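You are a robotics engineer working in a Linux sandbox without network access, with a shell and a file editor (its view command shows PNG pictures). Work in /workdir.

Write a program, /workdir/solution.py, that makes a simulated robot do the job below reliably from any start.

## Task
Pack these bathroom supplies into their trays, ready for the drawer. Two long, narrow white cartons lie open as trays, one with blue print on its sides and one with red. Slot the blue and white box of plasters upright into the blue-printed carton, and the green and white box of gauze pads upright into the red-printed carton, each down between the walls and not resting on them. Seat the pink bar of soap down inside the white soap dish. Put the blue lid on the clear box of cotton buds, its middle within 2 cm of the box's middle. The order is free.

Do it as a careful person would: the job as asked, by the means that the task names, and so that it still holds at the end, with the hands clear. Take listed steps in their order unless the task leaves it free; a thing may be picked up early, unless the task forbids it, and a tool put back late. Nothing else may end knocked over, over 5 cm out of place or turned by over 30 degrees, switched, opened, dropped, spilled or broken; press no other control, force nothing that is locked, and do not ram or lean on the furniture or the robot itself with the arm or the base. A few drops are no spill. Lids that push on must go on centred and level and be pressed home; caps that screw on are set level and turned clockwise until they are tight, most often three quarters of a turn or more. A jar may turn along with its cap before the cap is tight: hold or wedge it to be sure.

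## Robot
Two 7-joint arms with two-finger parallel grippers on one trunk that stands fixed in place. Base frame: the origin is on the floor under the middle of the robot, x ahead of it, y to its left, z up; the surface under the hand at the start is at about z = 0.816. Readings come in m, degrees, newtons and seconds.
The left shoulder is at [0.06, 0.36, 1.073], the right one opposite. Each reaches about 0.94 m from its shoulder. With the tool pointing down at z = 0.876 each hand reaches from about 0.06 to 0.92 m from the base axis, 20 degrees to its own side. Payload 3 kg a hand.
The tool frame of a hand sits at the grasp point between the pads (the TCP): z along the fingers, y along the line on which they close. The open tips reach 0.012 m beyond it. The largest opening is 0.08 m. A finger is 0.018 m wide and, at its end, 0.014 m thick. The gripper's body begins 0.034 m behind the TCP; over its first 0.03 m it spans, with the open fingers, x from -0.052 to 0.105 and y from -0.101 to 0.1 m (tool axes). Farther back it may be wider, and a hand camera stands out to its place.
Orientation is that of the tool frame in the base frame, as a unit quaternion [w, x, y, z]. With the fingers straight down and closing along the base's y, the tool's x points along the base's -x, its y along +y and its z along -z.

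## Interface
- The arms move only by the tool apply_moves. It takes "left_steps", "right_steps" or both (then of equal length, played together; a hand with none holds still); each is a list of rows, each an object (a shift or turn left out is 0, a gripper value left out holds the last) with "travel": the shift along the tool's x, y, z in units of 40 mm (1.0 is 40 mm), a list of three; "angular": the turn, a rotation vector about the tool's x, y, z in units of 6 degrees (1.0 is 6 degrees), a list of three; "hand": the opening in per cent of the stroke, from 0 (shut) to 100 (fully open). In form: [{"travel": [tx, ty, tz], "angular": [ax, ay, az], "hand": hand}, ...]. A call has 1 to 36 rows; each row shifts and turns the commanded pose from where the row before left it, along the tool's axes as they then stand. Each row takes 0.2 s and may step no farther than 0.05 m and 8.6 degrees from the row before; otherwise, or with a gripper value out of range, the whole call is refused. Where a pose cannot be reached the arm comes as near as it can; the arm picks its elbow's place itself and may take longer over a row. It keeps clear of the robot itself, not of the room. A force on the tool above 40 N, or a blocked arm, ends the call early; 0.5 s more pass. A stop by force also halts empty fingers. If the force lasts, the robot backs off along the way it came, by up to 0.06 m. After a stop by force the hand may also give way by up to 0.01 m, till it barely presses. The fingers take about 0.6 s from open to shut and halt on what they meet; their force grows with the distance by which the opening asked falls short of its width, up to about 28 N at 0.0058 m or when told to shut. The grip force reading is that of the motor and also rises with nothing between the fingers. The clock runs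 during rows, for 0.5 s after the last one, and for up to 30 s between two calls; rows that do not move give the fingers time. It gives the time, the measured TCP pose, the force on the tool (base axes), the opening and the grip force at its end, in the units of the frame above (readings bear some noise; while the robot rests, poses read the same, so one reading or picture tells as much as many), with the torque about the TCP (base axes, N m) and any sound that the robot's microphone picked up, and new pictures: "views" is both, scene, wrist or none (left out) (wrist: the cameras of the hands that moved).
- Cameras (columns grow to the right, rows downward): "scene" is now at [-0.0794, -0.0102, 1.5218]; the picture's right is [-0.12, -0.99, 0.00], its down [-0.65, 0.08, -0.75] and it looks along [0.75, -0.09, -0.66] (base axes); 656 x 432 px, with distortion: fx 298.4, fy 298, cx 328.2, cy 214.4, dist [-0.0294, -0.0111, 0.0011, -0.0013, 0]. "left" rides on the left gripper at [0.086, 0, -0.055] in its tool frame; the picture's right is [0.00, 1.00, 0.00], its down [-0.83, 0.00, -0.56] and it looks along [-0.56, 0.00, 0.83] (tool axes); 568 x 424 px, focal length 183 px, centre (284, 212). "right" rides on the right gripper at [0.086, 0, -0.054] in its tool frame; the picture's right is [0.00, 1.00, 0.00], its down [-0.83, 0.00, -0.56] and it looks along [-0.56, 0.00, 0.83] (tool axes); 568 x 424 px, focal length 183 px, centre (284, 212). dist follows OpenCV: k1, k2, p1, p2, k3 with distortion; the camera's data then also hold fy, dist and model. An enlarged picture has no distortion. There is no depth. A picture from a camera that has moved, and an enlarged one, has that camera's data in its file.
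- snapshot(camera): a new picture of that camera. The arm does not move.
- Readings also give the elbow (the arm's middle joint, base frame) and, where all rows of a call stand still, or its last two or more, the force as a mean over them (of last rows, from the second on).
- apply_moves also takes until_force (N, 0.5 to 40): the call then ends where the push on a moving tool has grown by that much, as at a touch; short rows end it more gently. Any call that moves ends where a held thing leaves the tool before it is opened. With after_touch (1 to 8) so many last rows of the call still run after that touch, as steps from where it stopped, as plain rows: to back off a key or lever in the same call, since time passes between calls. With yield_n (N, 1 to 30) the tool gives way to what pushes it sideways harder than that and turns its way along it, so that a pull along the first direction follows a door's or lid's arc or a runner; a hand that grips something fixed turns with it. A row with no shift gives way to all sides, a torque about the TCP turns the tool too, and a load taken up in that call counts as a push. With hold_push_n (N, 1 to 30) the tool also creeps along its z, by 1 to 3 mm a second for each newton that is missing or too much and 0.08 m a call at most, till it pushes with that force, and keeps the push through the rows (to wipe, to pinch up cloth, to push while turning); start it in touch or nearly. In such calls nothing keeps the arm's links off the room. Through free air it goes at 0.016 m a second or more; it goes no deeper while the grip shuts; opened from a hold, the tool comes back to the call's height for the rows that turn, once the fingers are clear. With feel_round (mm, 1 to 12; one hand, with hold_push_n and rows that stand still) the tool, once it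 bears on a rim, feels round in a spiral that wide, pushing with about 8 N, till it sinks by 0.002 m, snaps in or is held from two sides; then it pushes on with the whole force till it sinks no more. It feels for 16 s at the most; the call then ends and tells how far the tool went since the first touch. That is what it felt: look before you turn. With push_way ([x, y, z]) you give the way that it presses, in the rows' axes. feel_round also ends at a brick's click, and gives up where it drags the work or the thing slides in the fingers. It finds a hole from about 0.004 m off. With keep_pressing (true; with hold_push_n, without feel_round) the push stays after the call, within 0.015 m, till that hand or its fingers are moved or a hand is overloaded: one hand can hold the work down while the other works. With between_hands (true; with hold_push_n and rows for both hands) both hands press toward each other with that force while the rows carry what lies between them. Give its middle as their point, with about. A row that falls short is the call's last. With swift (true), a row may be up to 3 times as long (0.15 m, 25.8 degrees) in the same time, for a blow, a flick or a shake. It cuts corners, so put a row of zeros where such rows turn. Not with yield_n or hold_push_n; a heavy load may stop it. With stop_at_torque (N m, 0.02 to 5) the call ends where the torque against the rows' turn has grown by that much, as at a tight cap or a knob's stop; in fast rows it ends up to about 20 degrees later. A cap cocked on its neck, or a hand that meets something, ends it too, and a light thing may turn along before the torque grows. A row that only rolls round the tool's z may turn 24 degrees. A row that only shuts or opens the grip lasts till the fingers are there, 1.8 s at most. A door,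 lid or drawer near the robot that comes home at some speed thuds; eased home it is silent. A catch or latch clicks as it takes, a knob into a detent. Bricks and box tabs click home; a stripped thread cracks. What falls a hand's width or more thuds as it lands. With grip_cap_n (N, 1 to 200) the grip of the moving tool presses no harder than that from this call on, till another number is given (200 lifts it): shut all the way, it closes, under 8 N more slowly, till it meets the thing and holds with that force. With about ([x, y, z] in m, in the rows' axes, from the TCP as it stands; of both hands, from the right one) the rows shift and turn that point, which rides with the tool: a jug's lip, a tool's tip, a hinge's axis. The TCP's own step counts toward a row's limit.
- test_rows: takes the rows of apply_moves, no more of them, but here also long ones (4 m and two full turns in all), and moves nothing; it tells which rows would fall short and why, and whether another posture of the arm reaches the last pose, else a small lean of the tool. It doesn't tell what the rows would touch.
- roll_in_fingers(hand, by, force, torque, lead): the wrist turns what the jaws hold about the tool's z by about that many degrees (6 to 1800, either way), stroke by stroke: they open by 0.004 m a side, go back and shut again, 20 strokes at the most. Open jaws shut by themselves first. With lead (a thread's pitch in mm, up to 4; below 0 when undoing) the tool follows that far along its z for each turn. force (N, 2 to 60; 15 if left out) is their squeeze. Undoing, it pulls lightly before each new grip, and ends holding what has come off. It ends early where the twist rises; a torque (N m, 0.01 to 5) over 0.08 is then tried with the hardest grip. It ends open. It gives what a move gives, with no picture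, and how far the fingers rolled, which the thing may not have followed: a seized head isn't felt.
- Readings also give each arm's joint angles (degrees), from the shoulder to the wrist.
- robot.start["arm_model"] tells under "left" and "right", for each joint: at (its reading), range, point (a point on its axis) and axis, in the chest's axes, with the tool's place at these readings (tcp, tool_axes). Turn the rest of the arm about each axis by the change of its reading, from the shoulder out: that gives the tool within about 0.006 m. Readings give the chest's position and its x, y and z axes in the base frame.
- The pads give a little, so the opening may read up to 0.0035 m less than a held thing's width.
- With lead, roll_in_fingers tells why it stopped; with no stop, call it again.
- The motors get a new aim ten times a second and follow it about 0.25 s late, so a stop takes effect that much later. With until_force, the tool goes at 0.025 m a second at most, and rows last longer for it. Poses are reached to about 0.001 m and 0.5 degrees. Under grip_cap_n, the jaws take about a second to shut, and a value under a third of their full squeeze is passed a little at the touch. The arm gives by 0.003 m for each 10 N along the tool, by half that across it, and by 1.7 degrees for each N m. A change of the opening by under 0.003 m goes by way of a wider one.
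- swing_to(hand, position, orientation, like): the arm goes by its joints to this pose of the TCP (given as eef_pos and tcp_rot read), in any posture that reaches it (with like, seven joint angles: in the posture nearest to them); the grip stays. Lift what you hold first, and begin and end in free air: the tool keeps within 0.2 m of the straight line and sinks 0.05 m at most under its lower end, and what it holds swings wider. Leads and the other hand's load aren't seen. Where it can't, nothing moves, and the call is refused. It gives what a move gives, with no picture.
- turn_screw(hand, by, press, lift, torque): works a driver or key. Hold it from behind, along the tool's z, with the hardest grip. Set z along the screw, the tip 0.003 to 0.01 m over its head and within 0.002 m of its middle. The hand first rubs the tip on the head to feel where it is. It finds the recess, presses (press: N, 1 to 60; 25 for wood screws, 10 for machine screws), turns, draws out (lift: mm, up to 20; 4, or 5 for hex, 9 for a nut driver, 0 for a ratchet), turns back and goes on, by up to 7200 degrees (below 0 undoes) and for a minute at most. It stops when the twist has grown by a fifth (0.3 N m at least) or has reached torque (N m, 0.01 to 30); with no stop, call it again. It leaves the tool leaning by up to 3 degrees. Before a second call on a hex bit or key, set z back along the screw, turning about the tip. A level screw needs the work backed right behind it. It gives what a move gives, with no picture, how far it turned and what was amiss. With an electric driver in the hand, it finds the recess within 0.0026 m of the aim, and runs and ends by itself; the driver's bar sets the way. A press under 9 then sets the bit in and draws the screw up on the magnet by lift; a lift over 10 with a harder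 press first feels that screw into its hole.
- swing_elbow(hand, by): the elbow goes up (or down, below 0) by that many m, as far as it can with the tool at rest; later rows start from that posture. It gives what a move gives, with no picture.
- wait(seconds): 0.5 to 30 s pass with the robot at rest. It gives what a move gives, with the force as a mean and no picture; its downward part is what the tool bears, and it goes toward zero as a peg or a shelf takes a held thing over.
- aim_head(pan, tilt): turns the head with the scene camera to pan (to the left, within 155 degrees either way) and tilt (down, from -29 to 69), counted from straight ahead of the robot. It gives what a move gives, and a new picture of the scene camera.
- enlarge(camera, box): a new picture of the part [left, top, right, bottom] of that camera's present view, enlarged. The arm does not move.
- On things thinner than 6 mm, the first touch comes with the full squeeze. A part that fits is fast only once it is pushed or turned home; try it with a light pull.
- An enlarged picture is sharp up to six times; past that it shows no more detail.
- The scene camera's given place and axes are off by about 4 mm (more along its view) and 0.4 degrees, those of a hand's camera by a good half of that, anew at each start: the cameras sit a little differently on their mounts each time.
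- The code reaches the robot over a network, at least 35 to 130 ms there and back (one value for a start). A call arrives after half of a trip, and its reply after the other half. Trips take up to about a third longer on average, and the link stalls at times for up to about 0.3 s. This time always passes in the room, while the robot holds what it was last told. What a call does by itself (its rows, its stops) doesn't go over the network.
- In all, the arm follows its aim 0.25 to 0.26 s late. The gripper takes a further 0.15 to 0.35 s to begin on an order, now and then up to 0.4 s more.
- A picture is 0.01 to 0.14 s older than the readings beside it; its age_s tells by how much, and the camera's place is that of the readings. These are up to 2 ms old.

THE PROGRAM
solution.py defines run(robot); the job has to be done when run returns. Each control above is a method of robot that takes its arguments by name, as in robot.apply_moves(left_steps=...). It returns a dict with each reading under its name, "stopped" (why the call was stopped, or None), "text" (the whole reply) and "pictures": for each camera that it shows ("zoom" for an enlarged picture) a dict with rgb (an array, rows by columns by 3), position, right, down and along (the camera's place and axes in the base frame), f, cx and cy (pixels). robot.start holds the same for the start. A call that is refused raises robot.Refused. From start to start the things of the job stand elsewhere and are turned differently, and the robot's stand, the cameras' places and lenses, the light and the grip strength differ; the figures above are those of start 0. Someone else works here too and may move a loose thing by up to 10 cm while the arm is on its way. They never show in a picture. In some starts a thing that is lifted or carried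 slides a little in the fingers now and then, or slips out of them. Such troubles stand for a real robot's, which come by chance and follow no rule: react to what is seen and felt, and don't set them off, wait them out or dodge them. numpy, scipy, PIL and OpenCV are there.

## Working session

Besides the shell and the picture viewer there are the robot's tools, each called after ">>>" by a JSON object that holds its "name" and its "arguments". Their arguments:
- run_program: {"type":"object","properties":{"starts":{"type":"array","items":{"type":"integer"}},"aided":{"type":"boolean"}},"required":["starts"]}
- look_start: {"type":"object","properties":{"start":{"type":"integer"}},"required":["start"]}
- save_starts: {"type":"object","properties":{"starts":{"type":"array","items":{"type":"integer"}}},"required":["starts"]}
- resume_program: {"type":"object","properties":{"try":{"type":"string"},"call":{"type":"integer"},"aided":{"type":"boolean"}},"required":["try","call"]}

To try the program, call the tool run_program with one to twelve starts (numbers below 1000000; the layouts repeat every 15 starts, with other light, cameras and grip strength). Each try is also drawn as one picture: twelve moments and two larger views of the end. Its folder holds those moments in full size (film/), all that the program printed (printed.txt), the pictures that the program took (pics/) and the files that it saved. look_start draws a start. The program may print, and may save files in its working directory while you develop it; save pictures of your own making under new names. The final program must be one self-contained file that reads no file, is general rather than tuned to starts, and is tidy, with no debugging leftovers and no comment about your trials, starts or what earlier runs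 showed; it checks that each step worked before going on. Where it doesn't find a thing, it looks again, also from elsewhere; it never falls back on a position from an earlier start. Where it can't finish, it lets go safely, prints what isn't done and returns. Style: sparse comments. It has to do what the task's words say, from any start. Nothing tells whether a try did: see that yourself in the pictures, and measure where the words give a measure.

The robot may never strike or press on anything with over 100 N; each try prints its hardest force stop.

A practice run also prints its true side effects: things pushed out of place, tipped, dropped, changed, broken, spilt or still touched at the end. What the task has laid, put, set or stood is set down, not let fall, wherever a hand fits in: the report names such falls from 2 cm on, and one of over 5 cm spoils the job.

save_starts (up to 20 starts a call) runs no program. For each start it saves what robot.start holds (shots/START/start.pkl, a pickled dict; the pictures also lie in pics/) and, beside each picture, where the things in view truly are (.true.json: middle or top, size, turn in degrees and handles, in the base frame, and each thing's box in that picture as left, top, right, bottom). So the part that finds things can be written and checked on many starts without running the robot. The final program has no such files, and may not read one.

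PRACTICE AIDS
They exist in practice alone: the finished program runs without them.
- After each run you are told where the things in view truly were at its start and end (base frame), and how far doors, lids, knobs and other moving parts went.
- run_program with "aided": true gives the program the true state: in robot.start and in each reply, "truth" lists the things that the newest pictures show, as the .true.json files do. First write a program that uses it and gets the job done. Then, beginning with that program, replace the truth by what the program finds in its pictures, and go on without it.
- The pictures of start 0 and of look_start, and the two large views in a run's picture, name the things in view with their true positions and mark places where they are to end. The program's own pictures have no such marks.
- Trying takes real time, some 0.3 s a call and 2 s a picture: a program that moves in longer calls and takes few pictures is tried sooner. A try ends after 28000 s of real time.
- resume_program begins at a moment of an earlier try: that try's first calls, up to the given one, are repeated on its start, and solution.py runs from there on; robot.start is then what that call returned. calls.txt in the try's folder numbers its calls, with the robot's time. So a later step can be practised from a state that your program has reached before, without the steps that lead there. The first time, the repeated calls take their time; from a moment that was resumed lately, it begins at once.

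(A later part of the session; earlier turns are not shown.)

View /workdir/view/a.png

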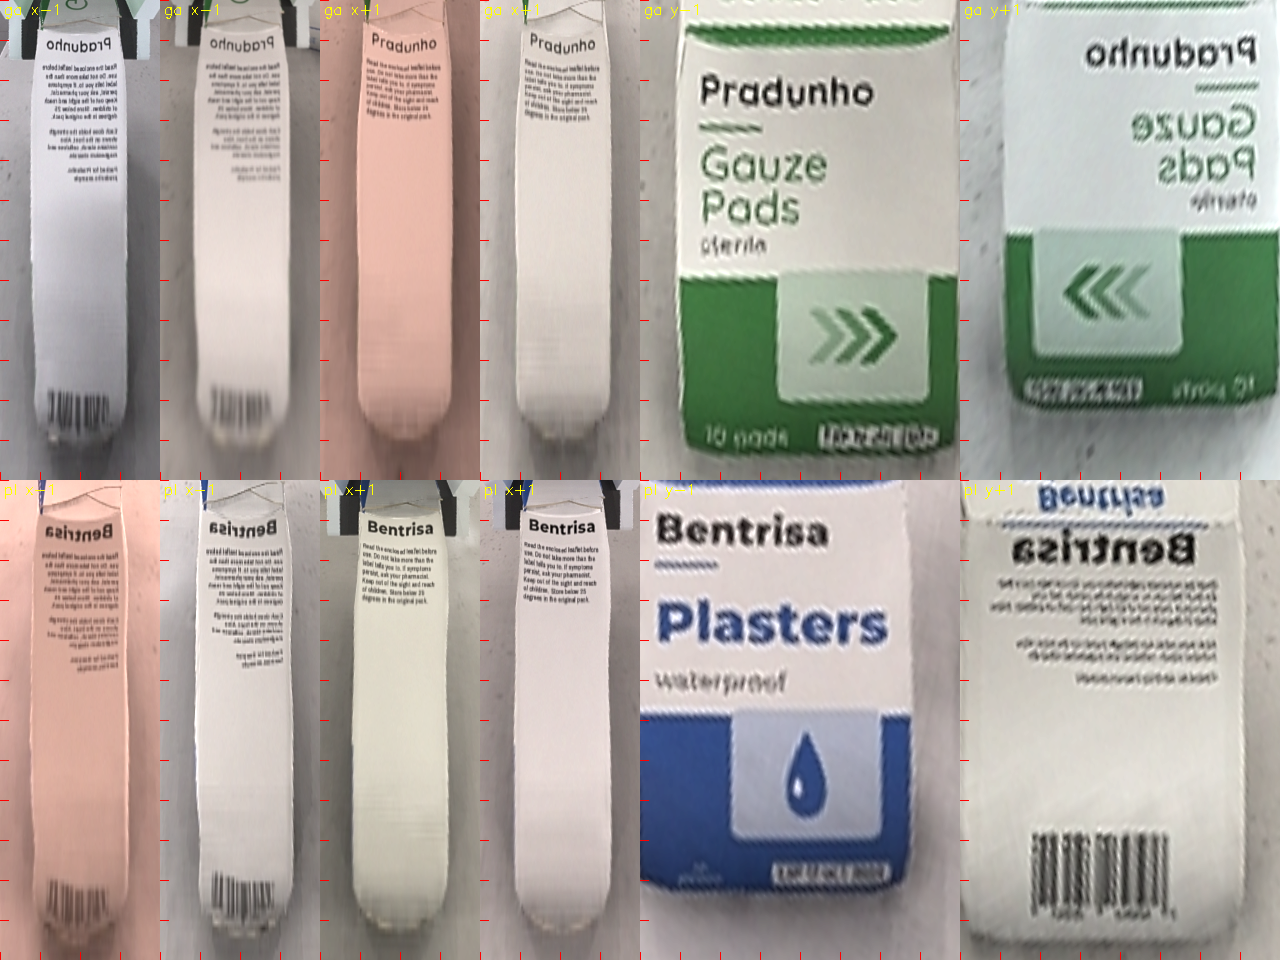

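```bash
cd /workdir && ls && ls src dev && wc -l src/* && cat mk.sh && cat src/a_head.py src/b_arm.py
```

```text
__pycache__
build.sh
dev
mk.sh
mont.py
pics
runs
shots
solution.py
src
src_v2
start0
summ.py
view
dev:
base.py
cal.py
data.py
drop.py
e1.py
e2.py
e3.py
e4.py
f1.py
f_find_v1.py
job1.py
kin.py
lay.py
p1.py
res.py
spy.py
st.py
sum.sh
t1.py
t10.py
t11.py
t12.py
t13.py
t14.py
t15.py
t16.py
t17.py
t18.py
t19.py
t2.py
t20.py
t21.py
t22.py
t23.py
t24.py
t25.py
t26.py
t3.py
t4.py
t5.py
t6.py
t7.py
t8.py
t9.py
v1.py
v2.py
v3.py
vis.py
vl.py
vlog.py
x1.py
x2.py
x3.py
x4.py
x5.py
x6.py

src:
a_head.py
b_arm.py
c_plan.py
d_body.py
e_view.py
f_find.py
g_look.py
h_job.py
  151 src/a_head.py
  190 src/b_arm.py
  217 src/c_plan.py
  112 src/d_body.py
  124 src/e_view.py
  278 src/f_find.py
  190 src/g_look.py
  290 src/h_job.py
 1552 total
#!/bin/bash
cd /workdir; ./build.sh src/a_head.py src/b_arm.py src/c_plan.py src/e_view.py src/f_find.py src/d_body.py src/g_look.py src/h_job.py "$@"
"""Packs plasters and gauze into their cartons, soap into its dish, and lids the cotton buds."""
import copy
import itertools
from collections import Counter, defaultdict, namedtuple
from contextlib import contextmanager
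from functools import partial

import cv2
import numpy as np
from scipy.optimize import least_squares
from scipy.spatial import cKDTree
from scipy.spatial.transform import Rotation

DEG = np.pi / 180
UP = np.array([0.0, 0.0, 1.0])
DOWNWARD = np.diag([1.0, -1.0, -1.0])
STROKE = 0.08
HANDS = ("right", "left")
OTHER = {"right": "left", "left": "right"}

BOXES = ("plasters", "gauze")
CARTONS = ("blue carton", "red carton")
HOME = {"lid": "bud box", "plasters": "blue carton", "gauze": "red carton", "soap": "dish"}
# A toppled box counts as a flat thing of its own, whose x points to the box's top.
TOPPLED = {"face-up plasters": "plasters", "face-down plasters": "plasters", "toppled gauze": "gauze"}
# Outer sizes in a thing's own axes: x along it, y across it, z up.
SIZE = {name: np.array(size) for name, size in {
    "plasters": (0.072, 0.026, 0.105), "gauze": (0.072, 0.026, 0.105),
    "lid": (0.097, 0.071, 0.012), "soap": (0.087, 0.0555, 0.030),
    "blue carton": (0.185, 0.042, 0.038), "red carton": (0.185, 0.042, 0.038),
    "bud box": (0.088, 0.062, 0.026), "dish": (0.124, 0.089, 0.024),
    **dict.fromkeys(TOPPLED, (0.105, 0.071, 0.026))}.items()}
# Height of a packed thing's middle above the counter.
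SEATED = {"plasters": 0.0555, "gauze": 0.0555, "lid": 0.024, "soap": 0.024}
# How far its middle may lie from its home's, along that and across it.
LEEWAY = {"plasters": (0.06, 0.008), "gauze": (0.06, 0.008), "lid": (0.01, 0.01), "soap": (0.02, 0.018)}

Pose = namedtuple("Pose", "p R")


class Setback(Exception):
    """A step did not work; the job is taken up afresh."""


@contextmanager
def noted(what):
    try:
        yield
    except Setback as setback:
        print(f"{what}: {setback}.")


def forms(name):
    return [name] + [form for form, box in TOPPLED.items() if box == name]


# ---------------------------------------------------------------- geometry

def turn(vec):
    return Rotation.from_rotvec(vec).as_matrix()


def about(axis, angle):
    return turn(np.multiply.outer(angle, np.eye(3)[axis]))


def turn_vector(R):
    return Rotation.from_matrix(R).as_rotvec()


def rotate(R, v):
    return (R @ np.asarray(v, float)[..., None])[..., 0]


def compose(a, b):
    return Pose(a.p + rotate(a.R, b.p), a.R @ b.R)


def inverse(a):
    back = np.swapaxes(a.R, -1, -2)
    return Pose(-rotate(back, a.p), back)


def place(pose, points):
    return pose.p[..., None, :] + points @ np.swapaxes(pose.R, -1, -2)


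def heading(R):
    return np.arctan2(R[..., 1, 0], R[..., 0, 0])


def wrap(angle, period=2 * np.pi):
    return (angle + period / 2) % period - period / 2


def tilt_of(pose):
    return np.arccos(np.clip(pose.R[2, 2], -1, 1))


def corners(lo, hi):
    return np.array(list(itertools.product(*zip(lo, hi))))


def outline(name, pose, margin=0.0):
    half = SIZE[name] / 2 + [margin, margin, 0]
    return place(pose, corners(-half, half))


def way_pose(way):
    """A way point is x, y, z, the unwrapped yaw, and the lean about the base's x and y."""
    lean = np.concatenate([way[..., 4:], np.zeros_like(way[..., :1])], -1)
    return Pose(way[..., :3], turn(lean) @ about(2, way[..., 3]) @ DOWNWARD)


def pose_way(pose, near_yaw):
    z = pose.R[..., 2]
    axis = np.cross(-UP, z)
    sine = np.linalg.norm(axis, axis=-1, keepdims=True)
    lean = axis / np.maximum(sine, 1e-9) * np.arctan2(sine, -z[..., 2:])
    yaw = near_yaw + wrap(heading(turn(-lean) @ pose.R) - near_yaw)
    return np.concatenate([pose.p, yaw[..., None], lean[..., :2]], -1)


def mirrored(way):
    return way * [1, -1, 1, -1, -1, 1] + [0, 0, 0, 2 * np.pi, 0, 0]


def raised(way, by):
    way = way.copy()
    way[..., 2] += by
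    return way


def evolve(cost, lo, hi, rng, size=400, rounds=6, seed=None):
    """Evolutionary search for the vector of least cost within bounds."""
    lo, hi = np.array(lo, float), np.array(hi, float)
    genes = rng.uniform(lo, hi, (2 * size, len(lo)))
    genes[::2] = np.where(rng.random(genes[::2].shape) < 0.4, (lo + hi) / 2, genes[::2])
    if seed is not None:
        genes[0] = seed
    costs = cost(genes)
    for k in range(rounds):
        keep = np.argsort(costs)[:max(6, size // (8 + 6 * k))]
        genes, costs = genes[keep], costs[keep]
        young = genes[rng.integers(len(genes), size=size)]
        spread = (hi - lo) * 0.25 * rng.random((size, 1)) * (rng.random(young.shape) < 0.5)
        young = np.clip(young + rng.normal(size=young.shape) * spread, lo, hi)
        genes, costs = np.r_[genes, young], np.r_[costs, cost(young)]
    return genes[costs.argmin()], costs.min()


# ---------------------------------------------------------------- arm and room

def hand_balls():
    """Balls (x, y, z, radius) that cover the gripper's body and cameras, in tool axes."""
    balls = [(0, y, -0.051, 0.019) for y in np.linspace(-0.085, 0.085, 9)]
    balls += [(0, y, z, 0.027) for y in np.linspace(-0.078, 0.078, 6) for z in (-0.075, -0.1)]
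    balls += [(0, y, -0.138, 0.032) for y in (-0.06, 0.06)]
    balls += [(-0.038, 0, -0.056, 0.02), (-0.038, 0, -0.075, 0.02), (0.089, 0, -0.063, 0.023),
              (0.055, 0, -0.082, 0.014), (0, 0, -0.13, 0.046), (0, 0, -0.17, 0.047)]
    return np.array(balls)


def finger_balls(width):
    return np.array([(0, s * (width / 2 + out), z, 0.01) for s in (-1, 1)
                     for out, z in ((0.007, 0.003), (0.015, -0.018))])


def thing_balls(name, pose):
    radius = min(SIZE[name].min() / 2, 0.013)
    axes = [np.linspace(-h, h, int(np.ceil(2 * h / 0.028)) + 1) for h in SIZE[name] / 2 - radius]
    points = place(pose, np.array(list(itertools.product(*axes))))
    return np.concatenate([points, np.full_like(points[..., :1], radius + 0.002)], -1)


class Arm:
    """Kinematics of one arm, for many postures at once."""

    def __init__(self, hand, start):
        model = start["arm_model"][hand]
        chest = Pose(np.array(start["chest position"]), np.array(start["chest axes"]).T)
        self.hand = hand
        self.side = 1 if hand == "left" else -1
        self.zero = np.radians(model["at"])
        self.lo, self.hi = np.radians(model["range"]).T
        self.points = place(chest, np.array(model["point"]))
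        axes = rotate(chest.R, model["axis"])
        self.axes = axes / np.linalg.norm(axes, axis=1, keepdims=True)
        self.skews = np.array([np.cross(np.eye(3), a) for a in self.axes])
        self.tool = compose(chest, Pose(model["tcp"], turn(turn_vector(np.array(model["tool_axes"]).T))))
        self.shoulder, elbow, wrist = self.points[[0, 3, 5]]
        fore = self.axes[4] * np.sign(self.axes[4] @ (wrist - elbow))
        inward, z = -self.side * self.axes[5], self.tool.R[:, 2]
        hub = wrist + (self.tool.p - wrist) - z * (z @ (self.tool.p - wrist))
        forearm = [(0.38, 0, 0.06), (0.33, 0, 0.06), (0.28, 0, 0.06), (0.23, 0, 0.06), (0.185, 0.03, 0.055),
                   (0.15, 0.06, 0.045), (0.11, 0.08, 0.042), (0.07, 0.088, 0.04), (0.035, 0.088, 0.042),
                   (0, 0.083, 0.05), (0, 0.04, 0.055), (0, 0, 0.053)]
        self.links = {
            3: np.array([(*elbow + self.axes[3] * t, 0.07) for t in (-0.055, 0.055)]),
            4: np.array([(*wrist - fore * t + inward * u, r) for t, u, r in forearm]),
            5: np.array([(*hub + z * t, 0.047) for t in (-0.04, -0.01, 0.02)] + [(*(hub + wrist) / 2, 0.052)]),
            6: np.c_[place(self.tool, hand_balls()[:, :3]), hand_balls()[:, 3]]}
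        self.radii = np.concatenate([b[:, 3] for b in self.links.values()])

    def frames(self, q):
        sin, cos = np.sin(q - self.zero), np.cos(q - self.zero)
        out = [Pose(np.zeros(3), np.eye(3))]
        for j, (K, point) in enumerate(zip(self.skews, self.points)):
            R = np.eye(3) + sin[:, j, None, None] * K + (1 - cos[:, j, None, None]) * (K @ K)
            out.append(compose(out[-1], Pose(point - R @ point, R)))
        return out[1:]

    def balls(self, frames):
        return np.concatenate([place(frames[j], b[:, :3]) for j, b in self.links.items()], 1)

    def step(self, q, frames, goal):
        """The smallest joint step toward a tool pose, as the arm's own control takes it."""
        tool = compose(frames[6], self.tool)
        axes = np.stack([f.R @ a for f, a in zip(frames, self.axes)], 1)
        points = np.stack([f.R @ p + f.p for f, p in zip(frames, self.points)], 1)
        J = np.concatenate([np.cross(axes, tool.p[:, None] - points), 0.3 * axes], 2)
        D = goal.R @ np.swapaxes(tool.R, 1, 2)
        twist = np.stack([D[:, 2, 1] - D[:, 1, 2], D[:, 0, 2] - D[:, 2, 0], D[:, 1, 0] - D[:, 0, 1]], 1)
        sine = np.linalg.norm(twist, axis=1, keepdims=True) + 1e-12
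        twist *= np.arctan2(sine, np.trace(D, axis1=1, axis2=2)[:, None] - 1) / sine
        miss = np.concatenate([goal.p - tool.p, 0.3 * twist], 1)
        dq = rotate(J, np.linalg.solve(np.swapaxes(J, 1, 2) @ J + 1e-4 * np.eye(6), miss[..., None])[..., 0])
        dq /= np.maximum(1, np.abs(dq).max(1, keepdims=True) / 0.35)
        return np.clip(q + dq, self.lo, self.hi), np.linalg.norm(miss, axis=1)

    def solve(self, goal, swivel):
        reach = goal.p - self.shoulder
        q = np.tile(np.radians([0, 15, 0, 95, 0, 70, -45]), (len(reach), 1))
        q[:, 0] = -self.side * np.arctan2(reach[:, 1], reach[:, 0]) - 0.8 * swivel
        q[:, 2] = swivel
        x = compose(self.frames(q)[6], self.tool).R
        q[:, 6] += self.side * wrap(heading(goal.R) - heading(x))
        for _ in range(16):
            q, miss = self.step(q, self.frames(q), goal)
        return q, miss

    def strain(self, q):
        """Grows as a joint nears its stop or the elbow straightens; over 1 is too near."""
        room = np.minimum(q - self.lo, self.hi - q).min(1)
        return np.maximum(0, np.maximum((13 * DEG - room) / (8 * DEG), (52 * DEG - q[:, 3]) / (14 * DEG)))


class Field:
    """Distances to the nearest obstacle, on a grid."""

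    def __init__(self, origin, cell, values):
        self.origin, self.cell, self.values = np.asarray(origin), cell, values

    def __call__(self, points):
        index = ((points - self.origin) / self.cell + 0.5).astype(np.int32)
        return self.values.ravel()[np.ravel_multi_index(np.moveaxis(index, -1, 0), self.values.shape, "clip")]

    def clearance(self, balls):
        return (self(balls[..., :3]) - balls[..., 3]).min(-1)


def clutter_field(cloud, solids, table):
    """Everything seen is taken to stand solid on the counter."""
    origin, cell = np.array([0.05, -0.85, table]), 0.005
    tops = np.zeros((230, 310), np.float32)
    i, j = np.clip(np.round((cloud - origin)[:, :2] / cell).astype(int), 0, np.array(tops.shape) - 1).T
    np.maximum.at(tops, (i, j), cloud[:, 2] - table)
    for points in solids:
        outline = cv2.convexHull(np.round((points - origin)[:, 1::-1] / cell * 16).astype(np.int32))
        tops = np.maximum(tops, cv2.fillConvexPoly(tops * 0, outline, points[:, 2].max() - table, shift=4))
    layers = [cv2.distanceTransform((tops < max(k - 0.5, 1.6) * cell).astype(np.uint8), cv2.DIST_L2, 5)
              for k in range(76)]
    flat = np.minimum(np.stack(layers, 2), 24) ** 2
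    full = flat.copy()
    for k in range(1, 24):
        np.minimum(full[..., k:], flat[..., :-k] + k * k, out=full[..., k:])
    return Field(origin, cell, np.sqrt(full) * cell)


def bulk_field(balls, radii, columns, wall, table):
    """The other arm, both arms' columns, the wall, and the space where things may hang on it."""
    origin, cell = np.array([-0.3, -0.9, table]), 0.015
    x, y, z = np.meshgrid(*[o + cell * np.arange(n, dtype=np.float32) for o, n in zip(origin, (100, 120, 52))],
                          indexing="ij", sparse=True)
    hung = np.hypot(np.maximum(wall - 0.17 - x, 0), np.maximum(table + 0.37 - z, 0))
    values = np.minimum(hung, wall - x) + 0 * y
    for c in columns:
        values = np.minimum(values, np.sqrt((x - c[0]) ** 2 + (y - c[1]) ** 2 + np.maximum(z - c[2], 0) ** 2) - 0.09)
    for c, r in zip(balls, radii):
        values = np.minimum(values, np.sqrt((x - c[0]) ** 2 + (y - c[1]) ** 2 + (z - c[2]) ** 2) - r - 0.01)
    return Field(origin, cell, values)


class Rehearsal:
    """Plays many paths through on the arm's model, and keeps the worst of each."""

    def __init__(self, arm, q, table, bulk):
        self.arm, self.q, self.table, self.bulk = arm, q, table, bulk
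        self.gap, self.grip_gap = np.ones(len(q)), np.ones(len(q))
        self.strain, self.miss, self.toll = np.zeros((3, len(q)))

    def note(self, frames, clutter, extra=None):
        balls = self.arm.balls(frames)
        gaps = np.minimum(np.minimum(clutter(balls), self.bulk(balls)), balls[..., 2] - self.table + 0.012)
        gap = (gaps - self.arm.radii).min(1)
        self.gap = np.minimum(self.gap, gap)
        if extra is not None:
            points = place(compose(frames[6], self.arm.tool), extra[..., :3])
            self.grip_gap = np.minimum(self.grip_gap, (clutter(points) - extra[..., 3]).min(1))
        return np.maximum(1 - gap / 0.04, 0) ** 2

    def follow(self, a, b, clutter, extra=None):
        span = np.maximum(np.linalg.norm((b - a)[..., :3], axis=-1) / 0.02,
                          np.linalg.norm((b - a)[..., 3:], axis=-1) / (8 * DEG))
        count = int(np.clip(np.ceil(np.percentile(span, 80)), 2, 30))
        frames, toll = self.arm.frames(self.q), 0
        for t in np.arange(1, count + 1) / count:
            goal = way_pose(a + (b - a) * t)
            self.q, _ = self.arm.step(self.q, frames, goal)
            frames = self.arm.frames(self.q)
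            toll = np.maximum(toll, self.note(frames, clutter, extra))
            self.strain = np.maximum(self.strain, self.arm.strain(self.q))
        self.q, _ = self.arm.step(self.q, frames, goal)
        self.miss = np.maximum(self.miss, self.arm.step(self.q, self.arm.frames(self.q), goal)[1])
        self.toll += toll + 0.012 * span + 0.1 * np.maximum(span - 1.5 * count, 0)

    def swing(self, q, clutter):
        for t in np.linspace(0.1, 1, 10):
            self.note(self.arm.frames(self.q + (q - self.q) * t), clutter, finger_balls(STROKE))
        self.toll += 0.1 * np.linalg.norm(q - self.q, axis=1)
        self.q = q

    def cost(self):
        return (self.toll + 12 * np.maximum(1 - self.gap / 0.03, 0) ** 2
                + 2 * np.maximum(1 - self.grip_gap / 0.016, 0) ** 2
                + 2 * self.strain ** 2 + 30 * np.maximum(self.strain - 1, 0) + 1000 * self.miss)

    def sound(self):
        return bool(self.gap[0] > 0.003 and self.grip_gap[0] > -0.008 and self.strain[0] < 1.3 and self.miss[0] < 0.002)
```

```bash
cd /workdir && cat src/c_plan.py src/e_view.py
```

```text
# ---------------------------------------------------------------- planning

# How a thing is handled: the opening on the way in; the grasp's height over its middle; the heights of the
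# two looks over the grasp, and of the hover over the seat; the squeeze; the bounds of the hand's pitch, roll,
# shift and skew at the grasp; the bounds of the thing's tilt and slide in its seat; how far it may be moved
# before it is lifted high; and the grasp's own pitch and shift.
Style = namedtuple("Style", "opening height hover low drop squeeze pitch roll shift skew tilt slide creep lean offset",
                   defaults=(0,) * 8)
STYLE = {
    "lid": Style(0.08, 0.0078, 0.06, 0.028, 0.035, 22, 20 * DEG),
    "soap": Style(0.078, 0.006, 0.06, 0.038, 0.055, 22, 45 * DEG, 10 * DEG, 0.012, 22 * DEG, 24 * DEG),
    **dict.fromkeys(BOXES, Style(0.056, 0.0315, 0.065, 0.045, 0.053, 15, 20 * DEG, slide=0.03, creep=0.1)),
    **dict.fromkeys(TOPPLED, Style(0.08, 0.005, 0.06, 0.035, 0.025, 15, 25 * DEG, lean=45 * DEG, offset=0.03))}
HIGH = 0.3
# Steps of hooking the lid on: its low corner's place beyond and above its seat, and the share of the tilt.
HOOK = ((0.005, 0.016, 1), (0.005, 0.0035, 1), (-0.004, 0.0035, 1), (-0.0027, 0.0035, 1), (-0.0027, 0.0035, 0))


def tips_over(tool, level):
    """The tool's pose, raised as far as needed to keep the finger tips over a level."""
    tips = place(tool, corners((-0.009, -0.05, 0.012), (0.009, 0.05, 0.012)))
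    return Pose(tool.p + np.multiply.outer(np.maximum(level - tips[..., 2].min(-1), 0), UP), tool.R)


class Planner:
    """Chooses grasp, posture and path for taking one thing to its goal with one arm."""

    def __init__(self, arm, name, thing, goal, rooms, table, rng):
        self.arm, self.hand, self.table, self.rng = arm, arm.hand, table, rng
        self.name, self.thing, self.goal, self.drag = name, thing, goal, None
        self.clutter, self.at_thing, self.at_home, self.bulk = rooms
        self.style = s = STYLE[name]
        self.floor = table + 0.001 + SIZE["dish"][2] * (name == "soap")
        self.creep = s.creep * (self.at_thing.clearance(thing_balls(name, thing)) > 0.003)
        self.pick_bounds = np.array([1, s.pitch, s.roll, s.shift, s.skew, 1.1, 0.1, 0.1])
        self.carry_bounds = np.array([2.49, s.slide, s.tilt, s.tilt / 2, 1, 0.12, 0.12, 1, 0.5, 0.3, 0.3,
                                      self.creep, self.creep, self.creep > 0])
        self.leave_bounds = np.array([0.12, 0.12, 1, 0.5, 0.3, 0.3, 0.1, 0.1])

    def divert(self, spot):
        """Makes a spot on the counter the goal."""
        self.goal, self.floor, self.at_home = spot, self.table + 0.001, self.at_thing
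        self.carry_bounds[1:4] = self.carry_genes[1:4] = 0

    def rehearsal(self, q, count):
        return Rehearsal(self.arm, np.tile(q, (count, 1)), self.table, self.bulk)

    def grasp(self, thing, genes):
        """The tool's pose at the grasp, and the thing's pose in the closed hand."""
        flip, pitch, roll, shift, skew = genes.T[:5]
        s = self.style
        square = thing.R @ about(2, np.pi * ((flip > 0) | (s.lean > 0))) @ DOWNWARD @ about(1, pitch + s.lean)
        R = about(2, skew) @ square @ about(0, roll)
        p = thing.p + np.multiply.outer(shift + s.offset, thing.R[:, 0]) + s.height * thing.R[:, 2]
        tool = tips_over(Pose(p, R), self.table + 0.0018)
        return tool, compose(inverse(Pose(tool.p, square)), thing)

    def seat(self, held, genes, near_yaw):
        """The way point at which the held thing is at its goal; a toppled box is stood up, facing any way."""
        turns, slide, roll, pitch = genes.T[:4]
        stance = about(1, -np.pi / 2 * (self.name in TOPPLED))
        hand_yaw = pose_way(Pose(held.p, stance @ np.swapaxes(held.R, -1, -2)), 0).T[3]
        aligned = wrap(heading(self.goal.R) + hand_yaw - near_yaw, np.pi) + np.pi * np.round(turns)
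        yaw = near_yaw + (turns if self.name in TOPPLED else aligned)
        R = about(2, yaw - hand_yaw) @ about(0, roll) @ about(1, pitch)
        # Let go at a tilt, the soap slides off the lower finger, so it is aimed short.
        p = self.goal.p + np.multiply.outer(slide, self.goal.R[:, 0]) - 0.025 * roll[:, None] * R[..., 1] * [1, 1, 0]
        p[..., 2] += 0.03 * np.hypot(roll, pitch)
        return pose_way(tips_over(compose(Pose(p, R @ stance), inverse(held)), self.floor), yaw)

    def overhead(self, way, shift):
        """A free pose high over a way point, drawn in toward the shoulder."""
        high = way.copy()
        reach = way[:, :2] - self.arm.shoulder[:2]
        far = np.linalg.norm(reach, axis=1, keepdims=True)
        high[:, :2] = self.arm.shoulder[:2] + reach * np.clip(far, 0.36, 0.56) / far + shift
        high[:, 2] = self.table + HIGH
        high[:, 4:] *= 0.5
        return high

    def descend(self, q, bottom, fingers, genes):
        """Rehearses the way from a posture down to a way point, and stays there."""
        hover = raised(bottom, self.style.hover)
        entry = self.overhead(hover, genes[:, 6:8])
        over = raised(hover + 0.35 * (entry - hover) * [1, 1, 0, 0, 1, 1], 0.6 * (entry - hover)[:, 2])
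        run = self.rehearsal(q, len(genes))
        start = run.q
        run.q, run.miss = self.arm.solve(way_pose(bottom), genes[:, 5])
        q_bottom = run.q
        run.note(self.arm.frames(run.q), self.at_thing, fingers)
        run.follow(bottom, hover, self.at_thing, fingers)
        run.follow(hover, over, self.at_thing, fingers)
        run.follow(over, entry, self.clutter, fingers)
        q_entry = run.q
        run.swing(start, self.clutter)
        run.q = q_bottom
        run.toll += 0.5 * genes[:, 5] ** 2
        return run, q_entry, [entry, over, hover, bottom]

    def adopt(self, play, bounds, effort):
        genes, cost = evolve(lambda g: play(g)[0].cost(), -bounds, bounds, self.rng, 150 * effort, 3 + 2 * effort)
        run, q_entry, path = play(genes[None])
        self.q_entry, self.approach = q_entry[0], [w[0] for w in path]
        self.cost, self.gap = cost if run.sound() else np.inf, run.gap[0]
        return genes

    def carry(self, run, start, held, genes):
        seat = self.seat(held, genes, start[..., 3])
        hover = raised(seat, self.style.drop)
        start = start + 0 * seat
        low = start.copy()
        low[:, :2] += genes[:, 11:13]
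        low[:, 3] += np.maximum(genes[:, 13], 0) * (seat - start)[:, 3]
        lift = raised(low, np.maximum(hover[:, 2] - low[:, 2], 0) + 0.2 * np.maximum(genes[:, 4], 0))
        via = (lift + hover) / 2
        via[:, :2] += genes[:, 5:7]
        via[:, 2] = lift[:, 2] + 0.1 * np.maximum(genes[:, 7], 0)
        via[:, 3] += genes[:, 8] * (hover - lift)[:, 3]
        via[:, 4:] += genes[:, 9:11]
        over = raised(hover, np.maximum(lift[:, 2] - hover[:, 2] - 0.02, 0))
        fingers = finger_balls(SIZE[self.name][1])
        load = thing_balls(self.name, held)
        load = np.concatenate([load, np.broadcast_to(fingers, load.shape[:-2] + fingers.shape)], -2)
        if self.creep:
            run.follow(start, low, self.at_thing, load)
            # Near the counter's front a box could topple over the edge, so there it is kept low.
            run.toll += 20 * np.maximum(self.goal.p[0] - 0.04 - np.c_[low[:, 0], via[:, 0]], 0).sum(1)
        run.follow(low, lift, self.at_thing)
        for a, b in ((lift, via), (via, over), (over, hover)):
            run.follow(a, b, self.at_thing, load)
        run.follow(hover, seat, self.at_home, load if self.at_home is self.at_thing else fingers)
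        slide, roll, pitch = genes.T[1:4]
        run.toll += ((slide / 0.04) ** 2 + (roll ** 2 + 2 * pitch ** 2) / (12 * DEG) ** 2
                     + 8 * (via[:, 2] - hover[:, 2]))
        return [low, lift, via, over, hover, seat]

    def plan_job(self, q, effort, failures):
        """`failures` counts earlier tries with the hand either way round."""
        split = len(self.pick_bounds)

        def play(genes):
            tool, held = self.grasp(self.thing, genes)
            run, q_entry, path = self.descend(q, pose_way(tool, 0), finger_balls(self.style.opening), genes)
            self.carry(run, path[-1], held, genes[:, split:])
            flip, pitch, roll, shift, skew = genes.T[:5]
            run.toll += ((pitch / self.style.pitch) ** 2 * (1 if self.name == "soap" else 4) + (roll / (6 * DEG)) ** 2
                         + (shift / 0.015) ** 2 + (skew / (12 * DEG)) ** 2
                         + np.where(flip > 0, failures[True], failures[False]) ** 2)
            return run, q_entry, path

        genes = self.adopt(play, np.r_[self.pick_bounds, self.carry_bounds], effort)
        self.pick_genes, self.carry_genes = genes[:split], genes[split:]
        return self

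    def plan_drag(self, q, front):
        """A thing that is hemmed in is drawn into the open, by pressing on it with the shut fingers."""
        half = SIZE[self.name][2] / 2
        top = self.thing.p + half * self.thing.R[:, 2]
        lying = thing_balls(self.name, Pose(np.r_[top[:2], self.table + half], about(2, heading(self.thing.R))))

        def play(genes):
            press = np.c_[np.zeros((len(genes), 3)), genes[:, 2] * np.pi, genes[:, 3:5]]
            press[:, :3] = top - 0.012 * way_pose(press).R[..., 2]
            shift = genes[:, :2] @ np.eye(2, 6)
            run, q_entry, path = self.descend(q, press, finger_balls(0), genes)
            run.follow(press, press + shift, self.at_thing, finger_balls(0))
            rooms = [self.at_thing.clearance(lying + t * shift[:, None, :4]) for t in (0, 0.25, 0.5, 0.75, 1)]
            run.toll += (sum(300 * np.maximum(min(rooms[0][0], 0.01) - room, 0) for room in rooms)
                         + 8 * np.maximum(1 - rooms[-1] / 0.035, 0) + 10 * np.sum(genes[:, 3:5] ** 2, 1)
                         + 300 * np.maximum(min(front, top[0]) - top[0] - shift[:, 0], 0)
                         + 30 * np.abs(np.linalg.norm(shift, axis=1) - 0.05))
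            return run, q_entry, path

        self.drag = self.adopt(play, np.array([0.08, 0.08, 1, 0.6, 0.6, 1.1, 0.1, 0.1]), 3)[:2] @ np.eye(2, 6)
        return self

    def plan_carry(self, q, start, held):
        def play(genes):
            run = self.rehearsal(q, len(genes))
            return run, self.carry(run, start, held, genes)

        for size in (250, 800):
            self.carry_genes, _ = evolve(lambda g: play(g)[0].cost(), -self.carry_bounds, self.carry_bounds,
                                         self.rng, size, 6, self.carry_genes)
            run, path = play(self.carry_genes[None])
            if run.sound():
                return [w[0] for w in path]
        raise Setback("there is no clear way to carry it")

    def plan_hook(self, q, start, held, seat):
        """The lid fits snugly: hook one corner over the box, draw the box into it, then level the lid."""
        signs = corners((-1, -1, 1), (1, 1, 1))[::2]
        corner, tilt = signs * [0.044, 0.031, -0.006], signs[:, [1, 0, 2]] * [-7 * DEG, 6 * DEG, 0]
        run, path = self.rehearsal(q, len(signs)), [np.tile(start, (len(signs), 1))]
        for out, up, share in HOOK:
            R = turn(tilt * share)
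            lid = compose(compose(way_pose(seat), held), Pose(corner + signs * [out, out, up] - rotate(R, corner), R))
            path.append(pose_way(compose(lid, inverse(held)), seat[3]))
            run.follow(path[-2], path[-1], self.at_home, finger_balls(SIZE["lid"][1]))
        return [ways[run.cost().argmin()] for ways in path[1:]]

    def plan_leave(self, q, start, width):
        def play(genes):
            run, here = self.rehearsal(q, len(genes)), np.tile(start, (len(genes), 1))
            high = self.overhead(here, genes[:, 6:])
            via = (here + high) / 2
            via[:, :2] += genes[:, :2]
            via[:, 2] += genes[:, 2] * (high - here)[:, 2] / 2
            via[:, 3:] += genes[:, 3:6]
            run.follow(here, via, self.clutter, finger_balls(width))
            run.follow(via, high, self.clutter, finger_balls(width))
            return run, [via, high]

        genes, _ = evolve(lambda g: play(g)[0].cost(), -self.leave_bounds, self.leave_bounds, self.rng, 200, 4)
        return [w[0] for w in play(genes[None])[1]]


# ---------------------------------------------------------------- cameras

def blur(image, sigma):
    return cv2.GaussianBlur(image, (0, 0), sigma)


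def grid(lo, hi, z, cell):
    x, y = np.meshgrid(np.arange(lo[0], hi[0], cell), np.arange(lo[1], hi[1], cell), indexing="ij")
    return np.stack([x, y, np.full_like(x, z)], -1)


def hand_hulls(width):
    """Convex pieces of the gripper that its own camera sees, in tool axes."""
    tip = corners((-0.011, width / 2 - 0.002, -0.009), (0.011, width / 2 + 0.016, 0.014))
    root = corners((-0.013, width / 2 + 0.004, -0.04), (0.013, width / 2 + 0.03, -0.024))
    fingers = [piece * [1, side, 1] for side in (-1, 1) for piece in (tip, np.r_[tip[::2], root])]
    return [corners((-0.03, -0.2, -0.06), (0.02, 0.2, -0.033))] + fingers


class View:
    """A picture with its camera, corrected for how that sits on its mount."""

    def __init__(self, picture, fix=np.zeros(6)):
        axes = np.stack([picture["right"], picture["down"], picture["along"]], 1)
        self.pose = compose(Pose(np.array(picture["position"]), axes), Pose(fix[:3], turn(fix[3:])))
        self.f, self.centre = picture["f"], np.array([picture["cx"], picture["cy"]]) - 0.5
        self.rgb = picture["rgb"]
        self.seen = np.ones(self.rgb.shape[:2], np.uint8)

    def project(self, points):
        local = (points - self.pose.p) @ self.pose.R
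        return local[..., :2] / np.maximum(local[..., 2:], 1e-3) * self.f + self.centre

    def rays(self, pixels):
        flat = (pixels - self.centre) / self.f
        return np.concatenate([flat, np.ones_like(flat[..., :1])], -1) @ self.pose.R.T

    def hit(self, pixels, z):
        rays = self.rays(pixels)
        return self.pose.p + rays * (z - self.pose.p[2]) / rays[..., 2:]

    def sample(self, image, points):
        return cv2.remap(image, self.project(points).astype(np.float32), None, cv2.INTER_LINEAR,
                         borderValue=(np.nan,) * 4)

    def without(self, hulls):
        """The same view, blind to what these convex bodies cover."""
        view = copy.copy(self)
        view.seen = self.seen.copy()
        for points in hulls:
            cv2.fillConvexPoly(view.seen, cv2.convexHull(np.clip(self.project(points), -2e4, 2e4).astype(np.int32)), 0)
        return view


def match_grain(a, b, reach, half=24):
    """Where patches of one plan view of the counter lie in another, in cells."""
    found, wide = [], half + reach
    for r, c in itertools.product(range(wide, len(a) - wide, 30), repeat=2):
        patch, area = a[r - half:r + half + 1, c - half:c + half + 1], b[r - wide:r + wide + 1, c - wide:c + wide + 1]
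        if np.isnan(patch).any() or np.isnan(area).any() or (np.abs(patch) > 0.029).mean() > 0.03:
            continue
        score = cv2.matchTemplate(area, patch, cv2.TM_CCOEFF_NORMED)
        i, j = np.unravel_index(score.argmax(), score.shape)
        if score[i, j] > 0.5 and 0 < min(i, j) and max(i, j) < 2 * reach:
            lo, hi = score[[i - 1, i], [j, j - 1]], score[[i + 1, i], [j, j + 1]]
            peak = [i, j] + (lo - hi) / (2 * (lo + hi - 2 * score[i, j]))
            found.append([(r, c), peak + (r - reach, c - reach)])
    return np.array(found).reshape(-1, 2, 2)


def calibrate(pictures, spot):
    """A hand camera's offset on its mount and the counter's height, from the counter's grain."""
    state, cell = np.r_[np.zeros(6), spot[2]], 0.0005
    for reach in (26, 5):
        views = [View(picture, state[:6]) for picture in pictures]
        ground = grid(spot - 0.13, spot + 0.13, state[6], cell)
        plans = [view.sample(np.log(view.rgb.mean(2, np.float32) + 4), ground) for view in views]
        plans = [np.clip(blur(plan, 1.2) - blur(plan, 4), -0.03, 0.03) for plan in plans]
        pairs = []
        for i, j in itertools.combinations(range(len(views)), 2):
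            points = ground[0, 0] + match_grain(plans[i], plans[j], reach) @ np.eye(2, 3) * cell
            pairs.append((i, j, views[i].project(points[:, 0]), views[j].project(points[:, 1])))

        def gaps(x):
            fixed = [View(picture, x[:6]) for picture in pictures]
            return np.concatenate([fixed[i].hit(a, x[6]) - fixed[j].hit(b, x[6]) for i, j, a, b in pairs])[:, :2]

        for scale in (0.002, 0.0003):
            state = least_squares(lambda x: np.r_[gaps(x).ravel(), 0.02 * x[:6]], state,
                                  loss="cauchy", f_scale=scale, x_scale=0.001).x
    return state[:6], state[6], np.sum(np.linalg.norm(gaps(state), axis=1) < 0.0006)


def stereo(middle, others):
    """Points on the edges in a picture, by a depth sweep against two pairs of its neighbours."""
    def texture(view):
        image = np.sqrt(view.rgb.astype(np.float32))
        image = blur(image / np.median(image[:250]), 0.7)
        grey = image.mean(2)
        return np.dstack([cv2.Sobel(grey, -1, 1, 0) / 4, cv2.Sobel(grey, -1, 0, 1) / 4,
                          (image[..., 0] - image[..., 1]) / 2, (grey - blur(grey, 6)) / 2])

    own, theirs = texture(middle), [texture(view) for view in others]
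    for image in theirs:
        image[middle.seen == 0] = 9
    K = np.array([[middle.f, 0, middle.centre[0]], [0, middle.f, middle.centre[1]], [0, 0, 1]])
    nearness = np.arange(1.1, 9.5, 0.07)
    costs = np.empty((len(nearness), *middle.seen.shape), np.float32)
    for k, near in enumerate(nearness):
        each = []
        for view, image in zip(others, theirs):
            H = K @ view.pose.R.T @ (middle.pose.R + np.outer(middle.pose.p - view.pose.p, UP * near)) @ np.linalg.inv(K)
            warped = cv2.warpPerspective(image, H, own.shape[1::-1], flags=cv2.INTER_LINEAR | cv2.WARP_INVERSE_MAP,
                                         borderValue=(9,) * 4)
            each.append(cv2.blur(np.minimum(cv2.transform(cv2.absdiff(warped, own), np.ones((1, 4))), 0.15), (5, 5)))
        costs[k] = np.minimum(*each[:2]) + np.minimum(*each[2:]) + 0.25 * sum(each)
    k, best = costs.argmin(0), costs.min(0)
    rival = np.where(np.abs(np.arange(len(nearness))[:, None, None] - k) > 5, costs, 9).min(0)
    y, x = np.nonzero((cv2.erode(middle.seen, np.ones((7, 7))) > 0) & (np.hypot(own[..., 0], own[..., 1]) > 0.012)
                      & (best < 0.7 * rival) & (rival - best > 0.012) & (k > 0) & (k < len(nearness) - 1))
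    a, b, c = (costs[k[y, x] + d, y, x] for d in (-1, 0, 1))
    depth = 1 / (nearness[k[y, x]] + 0.07 * (a - c) / (2 * (a + c - 2 * b) + 1e-9))
    return middle.pose.p + middle.rays(np.c_[x, y]) * depth[:, None]
```

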